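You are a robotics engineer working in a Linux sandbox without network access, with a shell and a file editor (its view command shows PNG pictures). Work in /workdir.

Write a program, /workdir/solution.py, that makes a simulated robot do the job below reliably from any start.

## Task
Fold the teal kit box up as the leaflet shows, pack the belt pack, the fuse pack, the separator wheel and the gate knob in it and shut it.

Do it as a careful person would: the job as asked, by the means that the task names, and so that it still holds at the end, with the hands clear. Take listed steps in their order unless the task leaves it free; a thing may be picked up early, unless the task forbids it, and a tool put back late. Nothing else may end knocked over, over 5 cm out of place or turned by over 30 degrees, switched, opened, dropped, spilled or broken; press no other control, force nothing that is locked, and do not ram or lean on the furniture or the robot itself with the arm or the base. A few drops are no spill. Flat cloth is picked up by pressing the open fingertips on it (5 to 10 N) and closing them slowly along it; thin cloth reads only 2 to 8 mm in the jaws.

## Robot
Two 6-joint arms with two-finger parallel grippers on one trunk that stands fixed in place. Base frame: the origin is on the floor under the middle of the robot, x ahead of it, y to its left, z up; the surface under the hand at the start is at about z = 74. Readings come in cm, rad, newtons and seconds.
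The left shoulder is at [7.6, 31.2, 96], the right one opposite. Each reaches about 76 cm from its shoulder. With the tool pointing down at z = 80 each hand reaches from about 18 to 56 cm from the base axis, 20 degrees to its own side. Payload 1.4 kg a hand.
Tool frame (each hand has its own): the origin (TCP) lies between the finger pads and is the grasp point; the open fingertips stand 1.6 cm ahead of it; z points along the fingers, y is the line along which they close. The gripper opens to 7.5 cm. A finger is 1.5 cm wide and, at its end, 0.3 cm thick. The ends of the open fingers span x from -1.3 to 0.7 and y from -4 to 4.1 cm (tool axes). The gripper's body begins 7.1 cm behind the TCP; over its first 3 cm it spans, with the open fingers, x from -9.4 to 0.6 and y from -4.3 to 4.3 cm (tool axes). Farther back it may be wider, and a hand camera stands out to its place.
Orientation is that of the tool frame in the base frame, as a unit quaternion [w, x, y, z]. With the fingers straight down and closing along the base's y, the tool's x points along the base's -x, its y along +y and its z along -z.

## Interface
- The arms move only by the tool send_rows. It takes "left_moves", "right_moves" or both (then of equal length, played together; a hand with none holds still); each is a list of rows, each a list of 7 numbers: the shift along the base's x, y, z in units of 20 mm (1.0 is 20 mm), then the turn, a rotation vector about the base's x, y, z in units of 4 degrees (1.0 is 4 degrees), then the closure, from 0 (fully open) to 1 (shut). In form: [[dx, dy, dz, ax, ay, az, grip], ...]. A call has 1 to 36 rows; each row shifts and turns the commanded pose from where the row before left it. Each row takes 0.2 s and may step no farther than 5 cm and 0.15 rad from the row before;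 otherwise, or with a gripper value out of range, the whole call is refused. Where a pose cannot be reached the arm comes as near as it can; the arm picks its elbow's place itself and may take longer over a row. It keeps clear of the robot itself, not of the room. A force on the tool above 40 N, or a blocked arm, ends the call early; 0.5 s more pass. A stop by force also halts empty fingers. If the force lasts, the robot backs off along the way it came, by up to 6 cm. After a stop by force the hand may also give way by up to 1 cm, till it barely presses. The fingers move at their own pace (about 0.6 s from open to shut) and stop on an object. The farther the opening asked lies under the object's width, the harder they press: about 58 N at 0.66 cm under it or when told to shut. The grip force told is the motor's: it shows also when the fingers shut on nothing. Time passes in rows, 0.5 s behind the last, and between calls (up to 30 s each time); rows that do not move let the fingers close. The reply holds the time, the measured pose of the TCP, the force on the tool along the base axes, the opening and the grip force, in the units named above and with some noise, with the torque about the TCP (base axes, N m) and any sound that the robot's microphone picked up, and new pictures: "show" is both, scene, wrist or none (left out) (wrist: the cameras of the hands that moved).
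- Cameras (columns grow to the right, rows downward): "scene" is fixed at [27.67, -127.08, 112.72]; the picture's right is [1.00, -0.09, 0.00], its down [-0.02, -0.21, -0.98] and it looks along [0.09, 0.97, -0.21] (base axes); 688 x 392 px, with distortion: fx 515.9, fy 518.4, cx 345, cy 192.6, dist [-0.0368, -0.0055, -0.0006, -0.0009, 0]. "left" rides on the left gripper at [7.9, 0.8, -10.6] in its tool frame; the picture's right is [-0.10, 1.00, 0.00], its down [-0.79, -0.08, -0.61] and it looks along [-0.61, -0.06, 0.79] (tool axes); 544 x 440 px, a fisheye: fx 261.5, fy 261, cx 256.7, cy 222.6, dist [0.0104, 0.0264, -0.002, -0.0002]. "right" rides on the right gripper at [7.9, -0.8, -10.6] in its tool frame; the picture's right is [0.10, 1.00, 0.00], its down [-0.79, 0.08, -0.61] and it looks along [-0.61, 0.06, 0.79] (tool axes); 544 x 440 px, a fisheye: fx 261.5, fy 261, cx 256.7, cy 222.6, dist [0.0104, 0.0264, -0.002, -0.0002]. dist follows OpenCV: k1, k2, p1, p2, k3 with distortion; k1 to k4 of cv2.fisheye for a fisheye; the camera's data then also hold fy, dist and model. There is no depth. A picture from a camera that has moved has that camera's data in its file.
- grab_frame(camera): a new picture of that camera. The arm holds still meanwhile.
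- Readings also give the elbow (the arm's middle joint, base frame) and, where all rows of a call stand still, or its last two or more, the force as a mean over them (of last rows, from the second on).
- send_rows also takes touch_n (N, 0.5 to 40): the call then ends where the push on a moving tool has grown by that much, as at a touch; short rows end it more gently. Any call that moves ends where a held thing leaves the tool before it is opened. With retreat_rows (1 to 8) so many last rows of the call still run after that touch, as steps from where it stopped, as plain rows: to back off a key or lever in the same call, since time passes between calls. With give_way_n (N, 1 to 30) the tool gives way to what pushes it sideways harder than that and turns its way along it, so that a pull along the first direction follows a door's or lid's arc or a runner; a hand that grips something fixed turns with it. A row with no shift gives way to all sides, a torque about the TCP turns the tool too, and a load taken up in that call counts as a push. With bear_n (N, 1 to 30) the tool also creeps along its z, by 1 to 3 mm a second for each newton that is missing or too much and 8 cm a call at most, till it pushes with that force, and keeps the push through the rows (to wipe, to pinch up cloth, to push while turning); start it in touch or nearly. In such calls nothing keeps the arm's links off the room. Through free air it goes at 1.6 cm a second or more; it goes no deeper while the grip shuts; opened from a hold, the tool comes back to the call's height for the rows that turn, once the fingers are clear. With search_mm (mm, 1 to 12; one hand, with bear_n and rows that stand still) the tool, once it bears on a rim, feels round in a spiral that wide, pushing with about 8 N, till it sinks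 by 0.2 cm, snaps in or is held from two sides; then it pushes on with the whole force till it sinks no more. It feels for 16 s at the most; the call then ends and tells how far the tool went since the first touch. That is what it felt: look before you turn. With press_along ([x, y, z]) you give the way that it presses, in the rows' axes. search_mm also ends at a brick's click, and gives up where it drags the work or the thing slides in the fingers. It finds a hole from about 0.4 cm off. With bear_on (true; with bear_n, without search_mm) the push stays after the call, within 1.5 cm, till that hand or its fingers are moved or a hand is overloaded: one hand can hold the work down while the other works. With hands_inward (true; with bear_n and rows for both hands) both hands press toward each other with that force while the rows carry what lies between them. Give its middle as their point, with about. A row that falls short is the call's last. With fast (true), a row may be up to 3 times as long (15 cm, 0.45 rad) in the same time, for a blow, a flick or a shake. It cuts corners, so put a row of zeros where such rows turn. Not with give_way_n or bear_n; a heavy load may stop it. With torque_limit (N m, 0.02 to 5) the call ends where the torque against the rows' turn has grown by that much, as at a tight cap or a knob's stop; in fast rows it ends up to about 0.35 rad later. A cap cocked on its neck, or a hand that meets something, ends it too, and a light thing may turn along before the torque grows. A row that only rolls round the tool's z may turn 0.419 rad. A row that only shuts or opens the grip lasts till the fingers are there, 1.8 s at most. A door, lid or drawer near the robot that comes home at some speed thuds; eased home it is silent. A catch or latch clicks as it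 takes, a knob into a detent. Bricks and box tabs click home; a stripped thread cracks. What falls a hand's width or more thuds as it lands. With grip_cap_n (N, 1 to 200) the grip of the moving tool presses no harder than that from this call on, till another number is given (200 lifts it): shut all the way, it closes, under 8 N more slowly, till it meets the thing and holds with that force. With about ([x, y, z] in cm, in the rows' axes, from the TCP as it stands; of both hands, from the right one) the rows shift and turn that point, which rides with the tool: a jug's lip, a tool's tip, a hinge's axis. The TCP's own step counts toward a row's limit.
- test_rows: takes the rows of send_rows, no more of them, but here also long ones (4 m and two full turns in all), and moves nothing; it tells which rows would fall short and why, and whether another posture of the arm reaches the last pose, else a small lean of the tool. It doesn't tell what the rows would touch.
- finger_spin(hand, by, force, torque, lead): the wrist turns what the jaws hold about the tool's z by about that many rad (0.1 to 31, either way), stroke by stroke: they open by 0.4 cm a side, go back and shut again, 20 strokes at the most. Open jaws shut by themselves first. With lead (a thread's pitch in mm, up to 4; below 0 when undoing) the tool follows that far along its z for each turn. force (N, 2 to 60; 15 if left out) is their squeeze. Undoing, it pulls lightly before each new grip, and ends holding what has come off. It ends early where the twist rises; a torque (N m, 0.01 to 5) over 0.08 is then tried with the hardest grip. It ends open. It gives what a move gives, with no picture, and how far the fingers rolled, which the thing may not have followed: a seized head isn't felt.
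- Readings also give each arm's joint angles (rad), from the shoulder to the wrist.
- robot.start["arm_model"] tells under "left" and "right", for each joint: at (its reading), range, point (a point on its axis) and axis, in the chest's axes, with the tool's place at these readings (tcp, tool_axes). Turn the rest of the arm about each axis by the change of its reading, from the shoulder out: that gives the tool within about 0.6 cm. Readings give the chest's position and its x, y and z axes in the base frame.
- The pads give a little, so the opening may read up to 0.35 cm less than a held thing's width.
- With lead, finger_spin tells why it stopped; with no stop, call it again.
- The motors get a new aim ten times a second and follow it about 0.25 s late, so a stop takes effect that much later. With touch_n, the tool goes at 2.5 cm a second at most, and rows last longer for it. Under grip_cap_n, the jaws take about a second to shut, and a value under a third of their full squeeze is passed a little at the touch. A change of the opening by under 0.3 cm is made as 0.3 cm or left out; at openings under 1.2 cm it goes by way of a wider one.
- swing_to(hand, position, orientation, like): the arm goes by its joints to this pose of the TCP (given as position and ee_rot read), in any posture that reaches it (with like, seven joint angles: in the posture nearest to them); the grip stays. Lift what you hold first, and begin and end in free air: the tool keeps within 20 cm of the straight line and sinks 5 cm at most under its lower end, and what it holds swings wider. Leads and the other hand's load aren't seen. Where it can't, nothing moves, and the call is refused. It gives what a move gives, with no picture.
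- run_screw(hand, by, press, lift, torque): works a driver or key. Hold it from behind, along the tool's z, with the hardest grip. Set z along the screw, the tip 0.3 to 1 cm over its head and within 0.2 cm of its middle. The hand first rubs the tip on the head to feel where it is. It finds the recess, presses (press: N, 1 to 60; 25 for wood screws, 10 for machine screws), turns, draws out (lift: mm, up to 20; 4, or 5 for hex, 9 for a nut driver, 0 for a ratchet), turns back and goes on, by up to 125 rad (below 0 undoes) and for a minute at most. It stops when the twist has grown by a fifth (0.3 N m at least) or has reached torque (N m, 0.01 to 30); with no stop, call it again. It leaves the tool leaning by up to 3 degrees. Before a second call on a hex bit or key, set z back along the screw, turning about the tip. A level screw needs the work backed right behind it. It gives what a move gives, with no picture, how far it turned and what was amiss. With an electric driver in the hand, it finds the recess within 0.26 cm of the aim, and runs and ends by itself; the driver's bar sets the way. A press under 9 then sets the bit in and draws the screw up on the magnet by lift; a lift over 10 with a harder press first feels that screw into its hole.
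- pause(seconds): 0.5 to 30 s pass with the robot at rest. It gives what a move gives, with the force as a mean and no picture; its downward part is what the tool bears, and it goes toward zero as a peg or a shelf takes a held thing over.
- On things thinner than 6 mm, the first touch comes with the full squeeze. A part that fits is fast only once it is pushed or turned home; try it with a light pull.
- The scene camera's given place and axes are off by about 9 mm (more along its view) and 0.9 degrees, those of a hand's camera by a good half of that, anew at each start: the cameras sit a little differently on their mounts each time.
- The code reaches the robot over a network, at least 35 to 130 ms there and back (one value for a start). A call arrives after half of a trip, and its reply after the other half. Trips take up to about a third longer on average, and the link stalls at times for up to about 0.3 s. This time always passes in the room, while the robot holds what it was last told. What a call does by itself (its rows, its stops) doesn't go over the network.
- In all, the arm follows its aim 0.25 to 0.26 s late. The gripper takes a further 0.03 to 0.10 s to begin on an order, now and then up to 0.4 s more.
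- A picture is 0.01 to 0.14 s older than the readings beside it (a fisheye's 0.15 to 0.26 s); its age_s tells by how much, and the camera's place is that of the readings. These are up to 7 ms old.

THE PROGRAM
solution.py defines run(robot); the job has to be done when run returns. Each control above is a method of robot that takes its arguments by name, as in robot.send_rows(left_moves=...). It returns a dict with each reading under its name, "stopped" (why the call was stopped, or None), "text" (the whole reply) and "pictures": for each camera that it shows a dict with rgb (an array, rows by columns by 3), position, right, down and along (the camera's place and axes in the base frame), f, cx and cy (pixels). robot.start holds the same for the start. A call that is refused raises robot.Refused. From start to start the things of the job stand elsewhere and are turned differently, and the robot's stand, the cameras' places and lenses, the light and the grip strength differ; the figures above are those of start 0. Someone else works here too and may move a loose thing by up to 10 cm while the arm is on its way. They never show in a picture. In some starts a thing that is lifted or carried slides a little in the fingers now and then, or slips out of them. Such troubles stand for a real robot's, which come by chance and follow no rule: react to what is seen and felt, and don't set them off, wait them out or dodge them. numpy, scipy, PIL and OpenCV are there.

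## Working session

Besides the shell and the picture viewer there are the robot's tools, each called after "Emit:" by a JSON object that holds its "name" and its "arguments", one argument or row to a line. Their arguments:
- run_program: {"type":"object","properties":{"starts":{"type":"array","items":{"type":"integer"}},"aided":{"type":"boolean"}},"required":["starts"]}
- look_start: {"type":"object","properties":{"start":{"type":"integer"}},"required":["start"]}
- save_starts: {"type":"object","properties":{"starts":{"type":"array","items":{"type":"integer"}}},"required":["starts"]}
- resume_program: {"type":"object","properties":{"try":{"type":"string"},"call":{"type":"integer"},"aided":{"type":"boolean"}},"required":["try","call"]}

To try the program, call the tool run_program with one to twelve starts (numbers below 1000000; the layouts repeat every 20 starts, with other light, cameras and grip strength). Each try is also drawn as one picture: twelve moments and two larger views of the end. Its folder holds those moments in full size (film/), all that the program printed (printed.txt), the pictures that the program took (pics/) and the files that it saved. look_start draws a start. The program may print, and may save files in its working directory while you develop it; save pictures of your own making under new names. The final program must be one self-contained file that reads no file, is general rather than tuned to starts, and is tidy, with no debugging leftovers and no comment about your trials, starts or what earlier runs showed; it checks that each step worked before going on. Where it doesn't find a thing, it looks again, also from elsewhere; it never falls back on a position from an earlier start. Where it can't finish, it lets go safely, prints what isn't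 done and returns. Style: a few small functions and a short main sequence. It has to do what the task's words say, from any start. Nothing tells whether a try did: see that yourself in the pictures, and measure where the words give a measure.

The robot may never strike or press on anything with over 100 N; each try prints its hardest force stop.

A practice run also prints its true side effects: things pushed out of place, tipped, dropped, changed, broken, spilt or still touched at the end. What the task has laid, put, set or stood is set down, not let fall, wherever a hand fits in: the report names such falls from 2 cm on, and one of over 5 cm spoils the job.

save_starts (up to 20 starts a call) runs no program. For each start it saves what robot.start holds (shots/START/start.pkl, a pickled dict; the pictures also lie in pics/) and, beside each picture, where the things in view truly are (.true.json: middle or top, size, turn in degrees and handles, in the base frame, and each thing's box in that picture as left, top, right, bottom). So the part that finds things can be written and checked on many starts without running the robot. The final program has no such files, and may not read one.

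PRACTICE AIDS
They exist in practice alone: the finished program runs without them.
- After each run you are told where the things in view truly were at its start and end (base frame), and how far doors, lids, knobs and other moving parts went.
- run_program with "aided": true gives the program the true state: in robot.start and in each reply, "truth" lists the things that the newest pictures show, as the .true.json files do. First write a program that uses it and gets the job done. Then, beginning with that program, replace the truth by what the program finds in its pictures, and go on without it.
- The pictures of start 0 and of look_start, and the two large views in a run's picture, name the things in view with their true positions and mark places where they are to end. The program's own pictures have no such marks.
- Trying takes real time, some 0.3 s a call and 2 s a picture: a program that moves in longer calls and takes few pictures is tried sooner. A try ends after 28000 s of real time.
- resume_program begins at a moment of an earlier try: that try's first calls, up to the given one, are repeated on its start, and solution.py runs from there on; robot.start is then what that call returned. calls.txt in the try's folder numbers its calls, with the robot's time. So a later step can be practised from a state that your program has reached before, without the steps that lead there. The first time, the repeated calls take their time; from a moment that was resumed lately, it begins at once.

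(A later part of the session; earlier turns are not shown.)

```bash
cd /workdir/dev; ls; wc -l p*.py; cat p3_rig.py
```

```text
all.py
base.py
bench53.pkl
cal53.pkl
calib.pkl
cam.py
dall.sh
dbg.py
dry.py
e1.py
e10.py
e11.py
e12.py
e13.py
e14.py
e15.py
e16.py
e17.py
e18.py
e19.py
e2.py
e20.py
e21.py
e22.py
e23.py
e24.py
e25.py
e26.py
e27.py
e28.py
e29.py
e3.py
e30.py
e31.py
e32.py
e33.py
e34.py
e35.py
e36.py
e37.py
e38.py
e39.py
e4.py
e40.py
e41.py
e5.py
e6.py
e7.py
e8.py
e9.py
ed.py
errmodel.py
film.py
flatfit.py
lg.py
lib.py
median.npy
mk.py
mont.py
old
old_p2.txt
opt.py
outline.py
p1_geometry.py
p2_belief.py
p3_rig.py
p4_bench.py
p5_things.py
p6_fold.py
p7_lid.py
p8_main.py
pr.sh
probe.pkl
show.py
t1.py
t10.py
t11.py
t12.py
t13.py
t14.py
t15.py
t16.py
t17.py
t18.py
t19.py
t2.py
t20.py
t21.py
t22.py
t23.py
t24.py
t25.py
t26.py
t27.py
t28.py
t29.py
t3.py
t4.py
t5.py
t6.py
t7.py
t8.py
t9.py
tips.py
tips2.py
tr.py
zoom.py
  258 p1_geometry.py
  217 p2_belief.py
  177 p3_rig.py
  131 p4_bench.py
  189 p5_things.py
  346 p6_fold.py
  120 p7_lid.py
   24 p8_main.py
 1462 total


# ---------------------------------------------------------------- moving and looking

TIP = np.array([0.3, 0, 1.6])  # the end of the shut fingers, in the tool frame
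OPEN, SHUT = 0.0, 1.0


def closure(gap):
    return float(np.clip(1 - gap / 7.5, 0, 1))


def hand_at(tip, yaw=0, lean=(0, 0)):
    """Tool pose with the fingers' end at `tip`. At yaw 0 the camera is toward -x; the wrist leans toward `lean`."""
    tilt = twist(np.r_[0, 0, 0, -lean[1], lean[0], 0])
    return shift(tip) @ tilt @ turn(Z, yaw) @ turn(Y, 180) @ shift(-TIP)


def finger_at(tip, yaw, lean, side, gap=7.5):
    """As hand_at, for the end of one open finger: the one on this side (+1 or -1) along the tool's y."""
    return hand_at(tip, yaw, lean) @ shift(0, -side * (gap / 2 + 0.15), 0)


class Rig:
    """The robot, moved in true coordinates."""

    def __init__(self, robot):
        self.robot, self.now = robot, robot.start
        self.belief = Belief(robot.start)
        self.aim = {hand: read_pose(self.now, hand) for hand in HANDS}
        self.goal = dict(self.aim)
        self.push = {hand: np.zeros(3) for hand in HANDS}
        self.grip = {hand: closure(self.now[hand + "_grip_width"]) for hand in HANDS}
        self.clicks = 0

    @property
    def box(self):
        return self.belief.box()

    def angle(self, crease):
        return self.belief.angles()[crease]

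    def pose(self, hand):
        """Where the tool truly is."""
        return self.belief.error(hand, read_joints(self.now, hand)) @ read_pose(self.now, hand)

    def tip(self, hand, side=0):
        """Where the fingers' end is, or that of the finger on one side, in the box frame."""
        return apply(inv(self.box) @ self.pose(hand), TIP + side * (self.now[hand + "_grip_width"] / 2 + 0.15) * Y)

    def rows(self, hand, poses, pushes, grips):
        """Rows of (aim, true pose, force, closure): the aim is what the arm is told for that pose and force.

        At the end of its reach the wrist leans toward the shoulder by as much as it has to.
        """
        arm, q, rows = self.belief.arms[hand], read_joints(self.now, hand), []
        for pose, push, grip in zip(poses, pushes, grips):
            tip, last = apply(pose, TIP), q
            for lean in range(30):
                leaning, q = turn(unit(np.cross(tip - arm.points[0], Z)), lean, tip) @ pose, last
                for _ in range(2):
                    q, miss = arm.solve(inv(self.belief.error(hand, q)) @ leaning, q)
                if miss < 0.1 and q[2] > 35:
                    break
            else:
                raise Failed(f"a place is out of the {hand} arm's reach")
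            rows.append((arm.lead(q, push) @ inv(self.belief.error(hand, q)) @ leaning, leaning, push, grip))
        return rows

    def move(self, paths, speed=10, grip=None, push=None, carrying=False, **options):
        """Takes hands through lists of true poses in step, at `speed` cm/s.

        `grip` and `push` give a hand's closure and force: one for all of its poses, or one for each.
        """
        ends = {hand: [pose @ shift(TIP) for pose in [self.goal[hand], *path]] for hand, path in paths.items()}
        steps = {hand: np.array([between(a, b) for a, b in zip(way, way[1:])]) for hand, way in ends.items()}
        pushes = {hand: np.vstack([self.push[hand], np.broadcast_to((push or {}).get(hand, 0), (len(path), 3))])
                  for hand, path in paths.items()}
        cm, deg = 0.2 * speed, min(0.6 * speed + 2, 7)
        counts = np.max([np.linalg.norm(steps[hand][:, :3], axis=1) / cm + np.linalg.norm(np.diff(pushes[hand], axis=0), axis=1) / 2.5
                         for hand in paths] + [np.linalg.norm(step[:, 3:], axis=1) / deg for step in steps.values()], 0)
        legs = [(leg, (i + 1) / n) for leg, n in enumerate(np.ceil(counts + 1e-6).astype(int)) for i in range(n)]
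        rows = {}
        for hand, path in paths.items():
            poses = [moved(ends[hand][leg], t * steps[hand][leg]) @ shift(-TIP) for leg, t in legs]
            forces = [(1 - t) * pushes[hand][leg] + t * pushes[hand][leg + 1] for leg, t in legs]
            grips = np.broadcast_to((grip or {}).get(hand, self.grip[hand]), len(path))
            rows[hand] = self.rows(hand, poses, forces, [grips[leg] for leg, _ in legs])
        first = 0
        while first < len(legs):
            held = {hand: (self.aim[hand], self.goal[hand], self.push[hand], self.grip[hand]) for hand in HANDS}
            stop = self.send({hand: rows[hand][first:first + 36] for hand in rows}, **options)
            first += stop or 36
            if stop:  # that takes all aims back to where the hands are; card that slid in the jaws is no reason to stop
                harmless = "held thing left" in self.now["text"] and not carrying
                held.update({hand: rows[hand][first - 1] for hand in rows})
                self.send({hand: [(moved(self.aim[hand], t * between(self.aim[hand], aim)), *rest) for t in np.arange(1, 9) / 8]
                           for hand, (aim, *rest) in held.items() if harmless or hand not in rows})
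                if not harmless:
                    raise Amiss("a move was stopped")

    def send(self, rows, **options):
        """Plays rows. Tells in which row it was stopped, or 0."""
        if not rows:
            return 0
        moves = {hand + "_moves": [[*(between(a[0], b[0]) / [2, 2, 2, 4, 4, 4]).tolist(), float(b[3])]
                                   for a, b in zip([[self.aim[hand]]] + way, way)] for hand, way in rows.items()}
        self.now = self.robot.send_rows(**moves, **options)
        self.clicks += self.now["text"].count("click")
        row = re.search(r"row (\d+)", self.now["text"])
        stop = int(row[1]) if row else int(bool(self.now["stopped"]))
        for hand, way in rows.items():
            self.aim[hand], self.goal[hand], self.push[hand], self.grip[hand] = way[-1]
        for hand in HANDS if stop else ():
            self.aim[hand], self.goal[hand], self.push[hand] = read_pose(self.now, hand), self.pose(hand), np.zeros(3)
        return stop

    def go(self, hand, *poses, grip=None, push=(0, 0, 0), **options):
        """Takes one hand through poses, with forces, in the box frame."""
        self.move({hand: [self.box @ pose for pose in poses]}, grip=None if grip is None else {hand: grip},
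                  push={hand: np.array(push) @ self.box[:3, :3].T}, **options)

    def play(self, hand, way, speed):
        """As go, for a list of (pose, closure, force)."""
        poses, grips, pushes = zip(*way)
        self.go(hand, *poses, grip=grips, push=pushes, speed=speed)

    def wait(self, seconds):
        self.now = self.robot.pause(seconds=seconds)
        self.clicks += self.now["text"].count("click")

    def view(self, hand):
        self.wait(0.5)
        return View(hand, self.robot.grab_frame(camera=hand)["pictures"][hand], self.now)

    def look(self, hand):
        """Corrects the belief by a new picture."""
        self.belief.loosen(0.3, 0.7)
        if self.belief.see(self.view(hand), WIDE_SEARCH) is False:
            raise Amiss("the box is not as expected")

    def press(self, hand, pose, force):
        """Presses down at a pose that just touches, with at least so many newtons."""
        push, height = 0.4 * force, apply(pose, TIP)[2]
        for _ in range(4):
            self.go(hand, shift(0, 0, -0.2) @ pose, push=-push * Z, speed=4)
            lacking = force - self.now[hand + "_force"][2]
            if self.tip(hand)[2] < height - 1.3:
                raise Amiss("there is nothing under the fingers")
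            if lacking < 1:
                break
            push += min(0.7 * lacking + 1, 6)

    def headroom(self, hand):
        """The height at which a hand passes over the card. The lid is on the left hand's side."""
        return max(8.5, (edge_points(self.belief.angles())[:, 2].max() + 2.5) * (hand == "left"))

    def park(self, *hands):
        """Takes hands up and out to their own sides, one after the other."""
        for hand in hands:
            s, pose = OUTWARD[hand], self.goal[hand]
            _, y, z = apply(pose, TIP)
            height = max(z, TABLE + (self.headroom(hand) if s * y < 24 else 8.5))
            up = shift(0, 0, height - z) @ pose
            rests = [hand_at((36, 30 * s, z), -50 * s, (0, 12 * s)) for z in (max(height, TABLE + 11), TABLE + 11)]
            self.move({hand: [up, shift(0, 8 * s * (s * y < 12), 0) @ up, *rests]}, speed=14)

    def withdraw(self):
        """Breaks off: lets go of any card between the fingers and parks the hands, the one that holds it down last."""
        for hand in sorted(HANDS, key=lambda hand: -self.push[hand][2]):
            width = self.now[hand + "_grip_width"]
            if self.grip[hand] == SHUT and 0.15 < width < 2.5:
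                self.move({hand: [self.goal[hand]] * 4}, grip={hand: closure(width + 1.5)}, grip_cap_n=200)
            for _ in range(3):
                with contextlib.suppress(Amiss):
                    self.park(hand)
                    break
```

```bash
cd /workdir/dev; cat p6_fold.py
```

```text
# ---------------------------------------------------------------- folding

FRONT = ("front", "rim", "inner")
FRONT_STATES = [(90, 90, 90)] + [(front, *rest) for front in (0, 10, 25, 40, 52, 64)
                                 for rest in ((0, 0), (14, 3), (26, 3), (40, 10), (45, 35), (52, 60))]


def repeat(rig, done, work, check, failure):
    """Works at a step, and again for as long as the check shows that it is not done."""
    if failure in rig.robot.skip: return  # dbg
    for attempt in range(6):
        if done():
            rig.robot.skip.add(failure)  # dbg
            return
        try:
            work(attempt)
        except Amiss as why:
            print(f"Again: {why}.")
            rig.withdraw()
        check()
        mark(rig, None, failure.split(" does")[0].split(" do ")[0][4:].replace(" ", "_") + "_" * attempt)  # dbg
    if not done():
        raise Failed(failure)


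def enter(rig, hand, pose, grip):
    """Brings a hand from its own side to above a pose, and has a look from there."""
    up = shift(0, 0, rig.headroom(hand) - apply(pose, TIP)[2]) @ pose
    rig.go(hand, shift(0, 8 * OUTWARD[hand], 0) @ up, up, grip=grip, speed=14)
    rig.look(hand)


def hold(rig, hand, pose, force):
    """Holds the card down with the shut fingers."""
    enter(rig, hand, pose, SHUT)
    rig.go(hand, shift(0, 0, 0.8) @ pose)
    rig.press(hand, pose, force)


def inspect(rig, hand, point, creases, choices, height=14):
    """Measures the box's place and the angles of some creases, from above a point of it."""
    for further in 0, 4, 8:
        target = apply(rig.box, (point[0], point[1] + further * OUTWARD[hand], 0))
        way = target[:2] - SHOULDERS[hand]
        lean = -np.interp(np.linalg.norm(way) + height + further, (46, 78), (0, 35)) * unit(way)
        above = hand_at(target, -4 * further * OUTWARD[hand], lean) @ shift(-3, 0, -height - further)
        rig.move({hand: [shift(max(0, 32 - above[0, 3]), 0, 0) @ above]}, grip={hand: OPEN}, speed=14)
        rig.belief.loosen(1, 2)
        if rig.belief.measure(rig.view(hand), creases, choices):
            compare(rig, "seen")  # dbg
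            return rig.park(hand)
    raise Failed("the box does not look as it should")


def drag(rig, goal):
    """Slides the box along the bench under both hands, set as far apart as the flat panels let them."""
    spots = 27 if rig.angle("flap") < 15 else 23, -16 if max(map(rig.angle, FRONT)) < 12 else -2.5

    def pads(place, height):
        left, right = apply(box_at(*place), [(0, v, height) for v in spots])
        return {"left": hand_at(left, -45, easy_lean("left", left) + (0, 15)),
                "right": hand_at(right, 25, easy_lean("right", right) + (0, -12))}

    def tips():
        return np.array([apply(rig.pose(hand), TIP)[:2] @ (1, 1j) for hand in HANDS])

    rig.move({hand: [pose] for hand, pose in pads(rig.belief.place, rig.headroom("left")).items()}, grip=dict.fromkeys(HANDS, SHUT), speed=14)
    for hand in HANDS:
        rig.look(hand)
    aim = place = rig.belief.place
    rig.move({hand: [pose] for hand, pose in pads(place, 1).items()})
    for hand, pose in pads(place, CARD).items():
        rig.press(hand, inv(rig.box) @ pose, 8)
    held = (tips() - place[:2] @ (1, 1j)) / np.exp(1j * np.radians(place[2]))
    for _ in range(3):
        way = np.linspace(aim, aim + goal - place, 4)[1:]
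        rig.move({hand: [pads(p, CARD - 0.3)[hand] for p in way] for hand in HANDS}, speed=5, push=dict(rig.push))
        angle = np.angle(np.diff(tips()) / np.diff(held))[0]
        middle = tips().mean() - held.mean() * np.exp(1j * angle)
        aim, place = way[-1], np.array([middle.real, middle.imag, np.degrees(angle)])
        if np.abs((goal - place) / (0.5, 0.7, 2)).max() < 1:
            break
    rig.belief.x[BOX_PART] = place
    rig.move({hand: [shift(0, 0, z) @ rig.pose(hand) for z in (1, 10)] for hand in HANDS})
    rig.belief.loosen(2, 5)
    for hand in HANDS:
        rig.look(hand)
    compare(rig, "dragged")  # dbg
    rig.park(*HANDS)


def bring_box(rig, bench, x, y):
    """Gets the box to a place, square to the robot, with nothing in the way of the work."""
    goal = np.array([x, y, 0])
    for attempt in range(4):
        way = (goal - rig.belief.place) / (1.2, 2, 4.5)
        if np.abs(way).max() < 1 + 0.2 * attempt:
            return
        zone = (np.abs(GRID - ((bench.far + bench.near) / 2, -1)) < ((bench.near - bench.far) / 2 + 17, 32)).all(-1)
        for place in np.linspace(rig.belief.place, goal, 6):
            zone |= cover(apply(box_at(*place), edge_points(rig.belief.angles(), -1)))
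        clear(rig, bench, zone)
        drag(rig, goal + way.clip(-1, 1) * (0.6, 0.6, 2))  # a little farther, as the fingers creep on the card


class Flap:
    """A panel beside a flat one, as a hand works on it."""

    def __init__(self, hand, spot, out, length, lean, aside=0):
        """`spot` is on the crease and `out` points across it; the wrist leans outward and aside."""
        self.hand, self.length, self.lean, self.aside = hand, length, lean, aside
        self.spot, self.out = np.r_[spot, 0.0], np.r_[out, 0.0]
        self.yaw = -90 * OUTWARD[hand] * abs(out[0])
        self.side = int(np.sign(hand_at((0, 0, 0), self.yaw)[:3, 1] @ self.out))

    def at(self, x, z, gap=7.5, lean=0):
        """The outer finger's end x outside the crease and z above it."""
        lean = self.aside * OUTWARD[self.hand] * Y + (self.lean + lean) * self.out
        return finger_at(self.spot + x * self.out + z * Z, self.yaw, lean[:2], self.side, gap)

    def finger(self, rig):
        """Where the outer finger's end is: how far outside the crease, and how far above it."""
        tip = rig.tip(self.hand, self.side) - self.spot
        return np.array([tip @ self.out, tip[2]])

    def lift(self, rig):
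        """Leans a fingertip on the flat panel's edge and draws it up by friction, so that it stays ajar."""
        hand, length = self.hand, self.length
        rig.go(hand, self.at(length + 1.3, 0.8), grip=OPEN)
        rig.press(hand, self.at(length + 1.3, -CARD), 11)
        note(rig, "down", [hand], side=self.side)  # dbg
        down, rise = rig.push[hand][2] * Z, np.clip(self.finger(rig)[1] + 0.35, -0.4, 0.5)
        rig.go(hand, self.at(length, -CARD - 0.2), self.at(*polar(length, 9) + (0, rise)),
               push=[down - 9 * self.out, -9 * self.out], speed=1.5)
        note(rig, "edge", [hand], side=self.side)  # dbg
        off = self.finger(rig)[0] - length
        if abs(off) < 1.5:
            rig.go(hand, *[self.at(*polar(length, a) + (off, rise)) for a in (22, 35, 48)], push=-9 * self.out, speed=3)
            note(rig, "lifted", [hand], side=self.side)  # dbg
        if abs(off) >= 1.5 or self.finger(rig)[0] < polar(length, 48)[0] + off - 2.2:
            raise Amiss("the finger slipped off the card's edge")
        rig.go(hand, self.at(*polar(length, 35) + (off, rise)), self.at(length + 1 + off, 2.2), speed=4)

    def bend(self, rig, angle):
        """Pushes the panel from ajar over to `angle`, holds it there a while and lets it spring back."""
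        hand, length, height = self.hand, self.length, self.length - 2
        rig.go(hand, self.at(length + 1, 2.2), self.at(length + 0.9, 0.1), grip=OPEN, push=[0 * Z, -2 * Z], speed=5)
        rig.go(hand, *[self.at(*polar(length, a) - (0, 1.1)) for a in (17, 30, 45, 60, 70)], self.at(0.8, height, 6, 4),
               self.at(0, height, 4.5, 8), grip=[OPEN] * 5 + [0.2, 0.4], push=-4 * self.out, speed=4)
        x = height / np.tan(np.radians(min(angle, 115)))
        for push in 2, 4, 6, 8:
            rig.go(hand, self.at(x, height, 3, 10), grip=0.6, push=-push * self.out, speed=4)
            note(rig, "over", [hand], side=self.side, cam=hand)  # dbg
            if self.finger(rig)[0] < x + 0.5:
                break
        if angle > 135:  # from here on the finger has to push down, or it would slide off the edge
            rig.go(hand, self.at(*polar(length - 1.7, 135), 3, 10), push=-0.55 * push * self.out - 3 * Z, speed=4)
            for more in range(-8, 15, 2):
                rig.go(hand, self.at(*polar(length - 1.7, angle + more), 3, 10), speed=2,
                       push=-0.3 * push * self.out - (6.5 + more / 4) * Z)
                if np.angle(self.finger(rig) @ (1, 1j), deg=True) % 360 > angle - 5:
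                    break
            note(rig, f"down {more}", [hand], side=self.side, cam=hand)  # dbg
        rig.wait(8)
        note(rig, "bent", [hand], side=self.side, cam=hand)  # dbg
        rig.go(hand, self.at(x, height, 3, 10), self.at(0, height, 4, 5), self.at(2, height, 5), self.at(2, length + 1.5, 5),
               grip=[0.6, closure(4), closure(5), closure(5)], speed=5)


# For each flap: how it is worked on, how the other hand holds the card, and how far it has to be bent to stay up.
FLAPS = {
    "far side": (Flap("right", (9.65, -1), (1, 0), 5.5, 9, 22), hand_at((-1.5, 3, CARD), -110, (-20, 22)), 149),
    "near side": (Flap("left", (-9.65, 0.5), (-1, 0), 5.5, 6, 22), hand_at((1.5, -5.5, CARD), 60, (10, -28)), 149),
    "far wing": (Flap("left", (9.24, 23), (1, 0), 4.62, 9, 22), hand_at((-1.5, 19, CARD), 110, (-20, -22)), 165),
    "near wing": (Flap("right", (-9.24, 22.5), (-1, 0), 4.62, 6, 18.5), hand_at((1.5, 27.5, CARD), -60, (9, 32)), 165),
    "flap": (Flap("left", (0, 28.96), (0, 1), 4.59, 12), hand_at((0, 18, CARD), 0, (0, -25)), 110),
}


# For each ear: the hand that sweeps it, and its first and last yaw and lean. It leans away from the ear, to push low.
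EARS = {
    "near back ear": ("left", (54, -8, 18), (50, 16, 18)),
    "near front ear": ("right", (-82, -8, -18), (-72, 16, -18)),
    "far back ear": ("left", (78, 2, 25), (66, -20, 18)),
    "far front ear": ("right", (-88, 7, -20), (-88, -16, -18)),
}


def fold_flap(rig, crease, attempt):
    flap, holder, angle = FLAPS[crease]
    hands = ("right", "left") if flap.spot[1] < 10 else ("left", "right")
    for hand in hands:
        if hand == flap.hand:
            enter(rig, hand, flap.at(flap.length + 1, 0), OPEN)
        else:
            hold(rig, hand, holder, 24)
    if rig.angle(crease) < 14:
        flap.lift(rig)
    bent_before = rig.angle(crease) > 0.42 * angle
    flap.bend(rig, min(angle + bent_before * (3 + 2 * attempt), 170))
    for ear in hanging_on([crease])[1:]:  # the flat panels bend a side's ears outward as it goes over
        rig.belief.expect(ear, -22, 10)
    rig.park(*hands[::-1])


def fold_ear(rig, crease, attempt):
    """Sweeps an ear round its upright crease, from outside to well past square."""
    s, e = (1 if "far" in crease else -1), (1 if "back" in crease else -1)
    hand, first, last = EARS[crease]

    def at(angle, reach=4.6, z=1.0):
        beyond, inside = polar(reach, angle)
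        yaw, *lean = first + np.subtract(last, first) * np.interp(angle, (-50, -20, 30, 150), (0.35, 0, 0, 1))
        return hand_at((s * (9.65 - inside), e * (7.8 + beyond), z), yaw, lean)

    def push(angle):
        beyond, inside = polar(1.3 * (angle > 0), angle + 90)
        return -s * inside, e * beyond, 0

    hold(rig, OTHER[hand], hand_at((0, -16, CARD), 20, (0, -15)) if e > 0 else hand_at((0, 21, CARD), -20, (0, 15)), 14)
    out = 3.4 - polar(5.95, min(rig.angle(crease), 0))[1]
    start, angles = at(-np.degrees(np.arctan2(out, 3)), np.hypot(out, 3), 1.5), np.linspace(-20, 166, 13)
    enter(rig, hand, start, SHUT)
    rig.go(hand, start, speed=6)
    rig.go(hand, *map(at, angles), push=list(map(push, angles)), speed=4)
    note(rig, "ear", [hand], cam=hand)  # dbg
    rig.go(hand, *map(at, (145, 125, 105, 85, 65)), at(65, z=8), speed=6)
    rig.park(hand, OTHER[hand])


def stand_sides(rig):
    """Pushes the side walls upright: folding the ears leaves them leaning outward."""
    def at(s, out, z):
        return hand_at((s * (9.65 + out), -7, z), 90, (0, -25))

    enter(rig, "right", at(1, 3, 0), SHUT)
    for s in 1, -1:
        rig.go("right", at(s, 3, 8), at(s, 3, 3.5))
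        rig.go("right", at(s, 1.2, 3.5), at(s, 0.3, 3.5), push=[0 * X, -4 * s * X], speed=4)
        rig.wait(2)
        note(rig, "nudge", ["right"], cam="right")  # dbg
        rig.go("right", at(s, 0.8, 3.5), at(s, 2, 3.5), at(s, 2, 8), speed=4)
        rig.belief.expect("far side" if s > 0 else "near side", 88, 3)


def astride(x, z, outer, lean=15, push=(0, 0)):
    """The inner finger's end x outside the front crease and z above it, the other one at least `outer` outside it."""
    gap = min(max(0, outer - x - 0.3) / np.cos(np.radians(lean)), 7.5)
    return finger_at((0, -8.17 - x, z), 0, (0, -lean), 1, gap), closure(gap), (0, -push[0], push[1])


def pinching(gap, z, up=0):
    """The jaws across the front wall, with the inner wall between them."""
    return hand_at((-0.8, -8.4 + gap / 2, z), 0, (-6, 0)), closure(gap), (0, 0, up)


def raise_front(rig):
    """Pushes the front wall up from flat, and the inner wall over till it is level."""
    rim = Flap("right", (0, -13.66), (0, -1), 5.94, 12)
    enter(rig, "right", rim.at(7, 0), OPEN)
    if edge_points(rig.belief.angles())[EDGE_PANEL == list(PANELS).index("inner"), 2].max() < 1.3:
        rim.lift(rig)
    rig.go("right", rim.at(7.5, 6), speed=6)
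    rig.play("right", [astride(13.5, 6, 0), astride(13, 0.2, 0)], 6)
    rig.play("right", [astride(11.3, 0.2, 0, push=(-3, 0))]
             + [astride(*polar(11.43, a) + (0.3, -1.8 - a / 150), 0.7, push=(-3, 0)) for a in (20, 35, 50, 65, 80, 90)], 4)
    note(rig, "up", ["right"], side=1, cam="left")  # dbg
    rig.play("right", [astride(*polar(2.4 + a / 100, a) + (0, 5.6), 2, push=polar(3, a + 90)) for a in range(105, 181, 15)], 3)


def roll_front(rig):
    """Rolls the inner wall over the ears and down, and pinches it into place."""
    hold(rig, "left", hand_at((-1, 3.5, CARD), 0, (-12, 20)), 22)
    if rig.angle("rim") + rig.angle("inner") < 65:
        stand_sides(rig)
        raise_front(rig)
    else:
        rig.play("right", [astride(-1, 14, 8), astride(-2.8, 6.6, 8), astride(-4.2, 6, 2)], 6)
    note(rig, "over", ["right"], side=1, cam="left")  # dbg
    rig.play("right", [astride(*polar(3.4, a) + (-0.68, 5.49) - polar(0.3, a + 90), outer, lean, (0, -4))
                       for a, outer, lean in ((195, 1.5, 15), (210, 1.1, 11), (225, 0.7, 7.5))]
             + [pinching(3.3, 2), pinching(3.2, 1.3)], 2)
    note(rig, "low", ["right"], side=1, cam="left")  # dbg
    if rig.tip("right", 1)[1] < -6.6 or rig.tip("right")[2] > 2.8:
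        raise Amiss("the inner wall did not go down")
    for gap, z in (2.6, 1.3), (2.2, 1.5), (1.8, 1.8), (1.4, 2.0), (0.9, 2.1), (0.5, 2.1):
        rig.play("right", [pinching(gap, z, 2)] * 2, 1)
    note(rig, f"pinch {rig.now['right_grip_width']}", ["right"], side=1, cam="left")  # dbg
    with contextlib.suppress(Amiss):
        for z, push in (1.8, 8), (1.4, 12), (1.2, 15), (1.0, 20):
            rig.go("right", pinching(0.9, z)[0], grip=SHUT, push=-push * Z, speed=1, grip_cap_n=35)
    note(rig, f"pushed {rig.now['right_grip_width']}", ["right"], side=1, cam="left")  # dbg
    rig.go("right", pinching(0.9, 1.2)[0], speed=5, grip_cap_n=200)
    rig.go("right", *[pinching(1, z)[0] for z in (1.2, 1.2, 1.2, 8)], grip=0.6, speed=5)
    rig.park("right", "left")


def seat_tabs(rig):
    """Presses on the inner edge of the front wall's top, here and there, till the tabs click home."""
    enter(rig, "right", hand_at((-5, -7.7, 0), 90), SHUT)
    for v in -7.75, -8.15, -7.4:
        for u in -5, 5:
            pose = hand_at((u, v, 5.8), 90)
            rig.go("right", shift(0, 0, 2.5) @ pose, shift(0, 0, 0.5) @ pose, speed=5)
            rig.press("right", pose, 28 if v < -8 else 20)
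            note(rig, f"seat {rig.clicks}", ["right"], cam="right")  # dbg
            rig.go("right", pose, shift(0, 0, 2.5) @ pose, speed=4)
        if rig.clicks:
            break
    rig.park("right")


def lock_front(rig, bench):
    """Folds the double front wall and locks it."""
    def check():
        inspect(rig, "right", (0, -6), FRONT, FRONT_STATES)

    def work(_):
        if rig.angle("front") < 80:
            bring_box(rig, bench, bench.far, -9)
            rig.clicks = 0
            roll_front(rig)
            check()
            mark(rig, None, "rolled")  # dbg
        if rig.angle("front") > 80:
            seat_tabs(rig)

    repeat(rig, lambda: rig.angle("front") > 80 and rig.clicks, work, check, "the front wall does not lock")
    for crease in *FRONT, "near front ear", "far front ear":
        rig.belief.expect(crease, 90, 0.5)


def fold(rig, bench, crease, place, wanted):
    """Folds a crease, with the box at a place that suits it, so that it stays between two angles."""
    middle = np.mean(PANELS[crease][3], 0).clip((-9.5, -6), (9.5, 28))

    def work(attempt):
        bring_box(rig, bench, *place)
        (fold_flap if crease in FLAPS else fold_ear)(rig, crease, attempt)

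    def check():
        inspect(rig, "left" if middle[1] > 3 else "right", middle, [crease], np.c_[-66 * ("ear" in crease):125:6])

    repeat(rig, lambda: wanted[0] < rig.angle(crease) < wanted[1], work, check, f"the {crease} does not stay folded")
```

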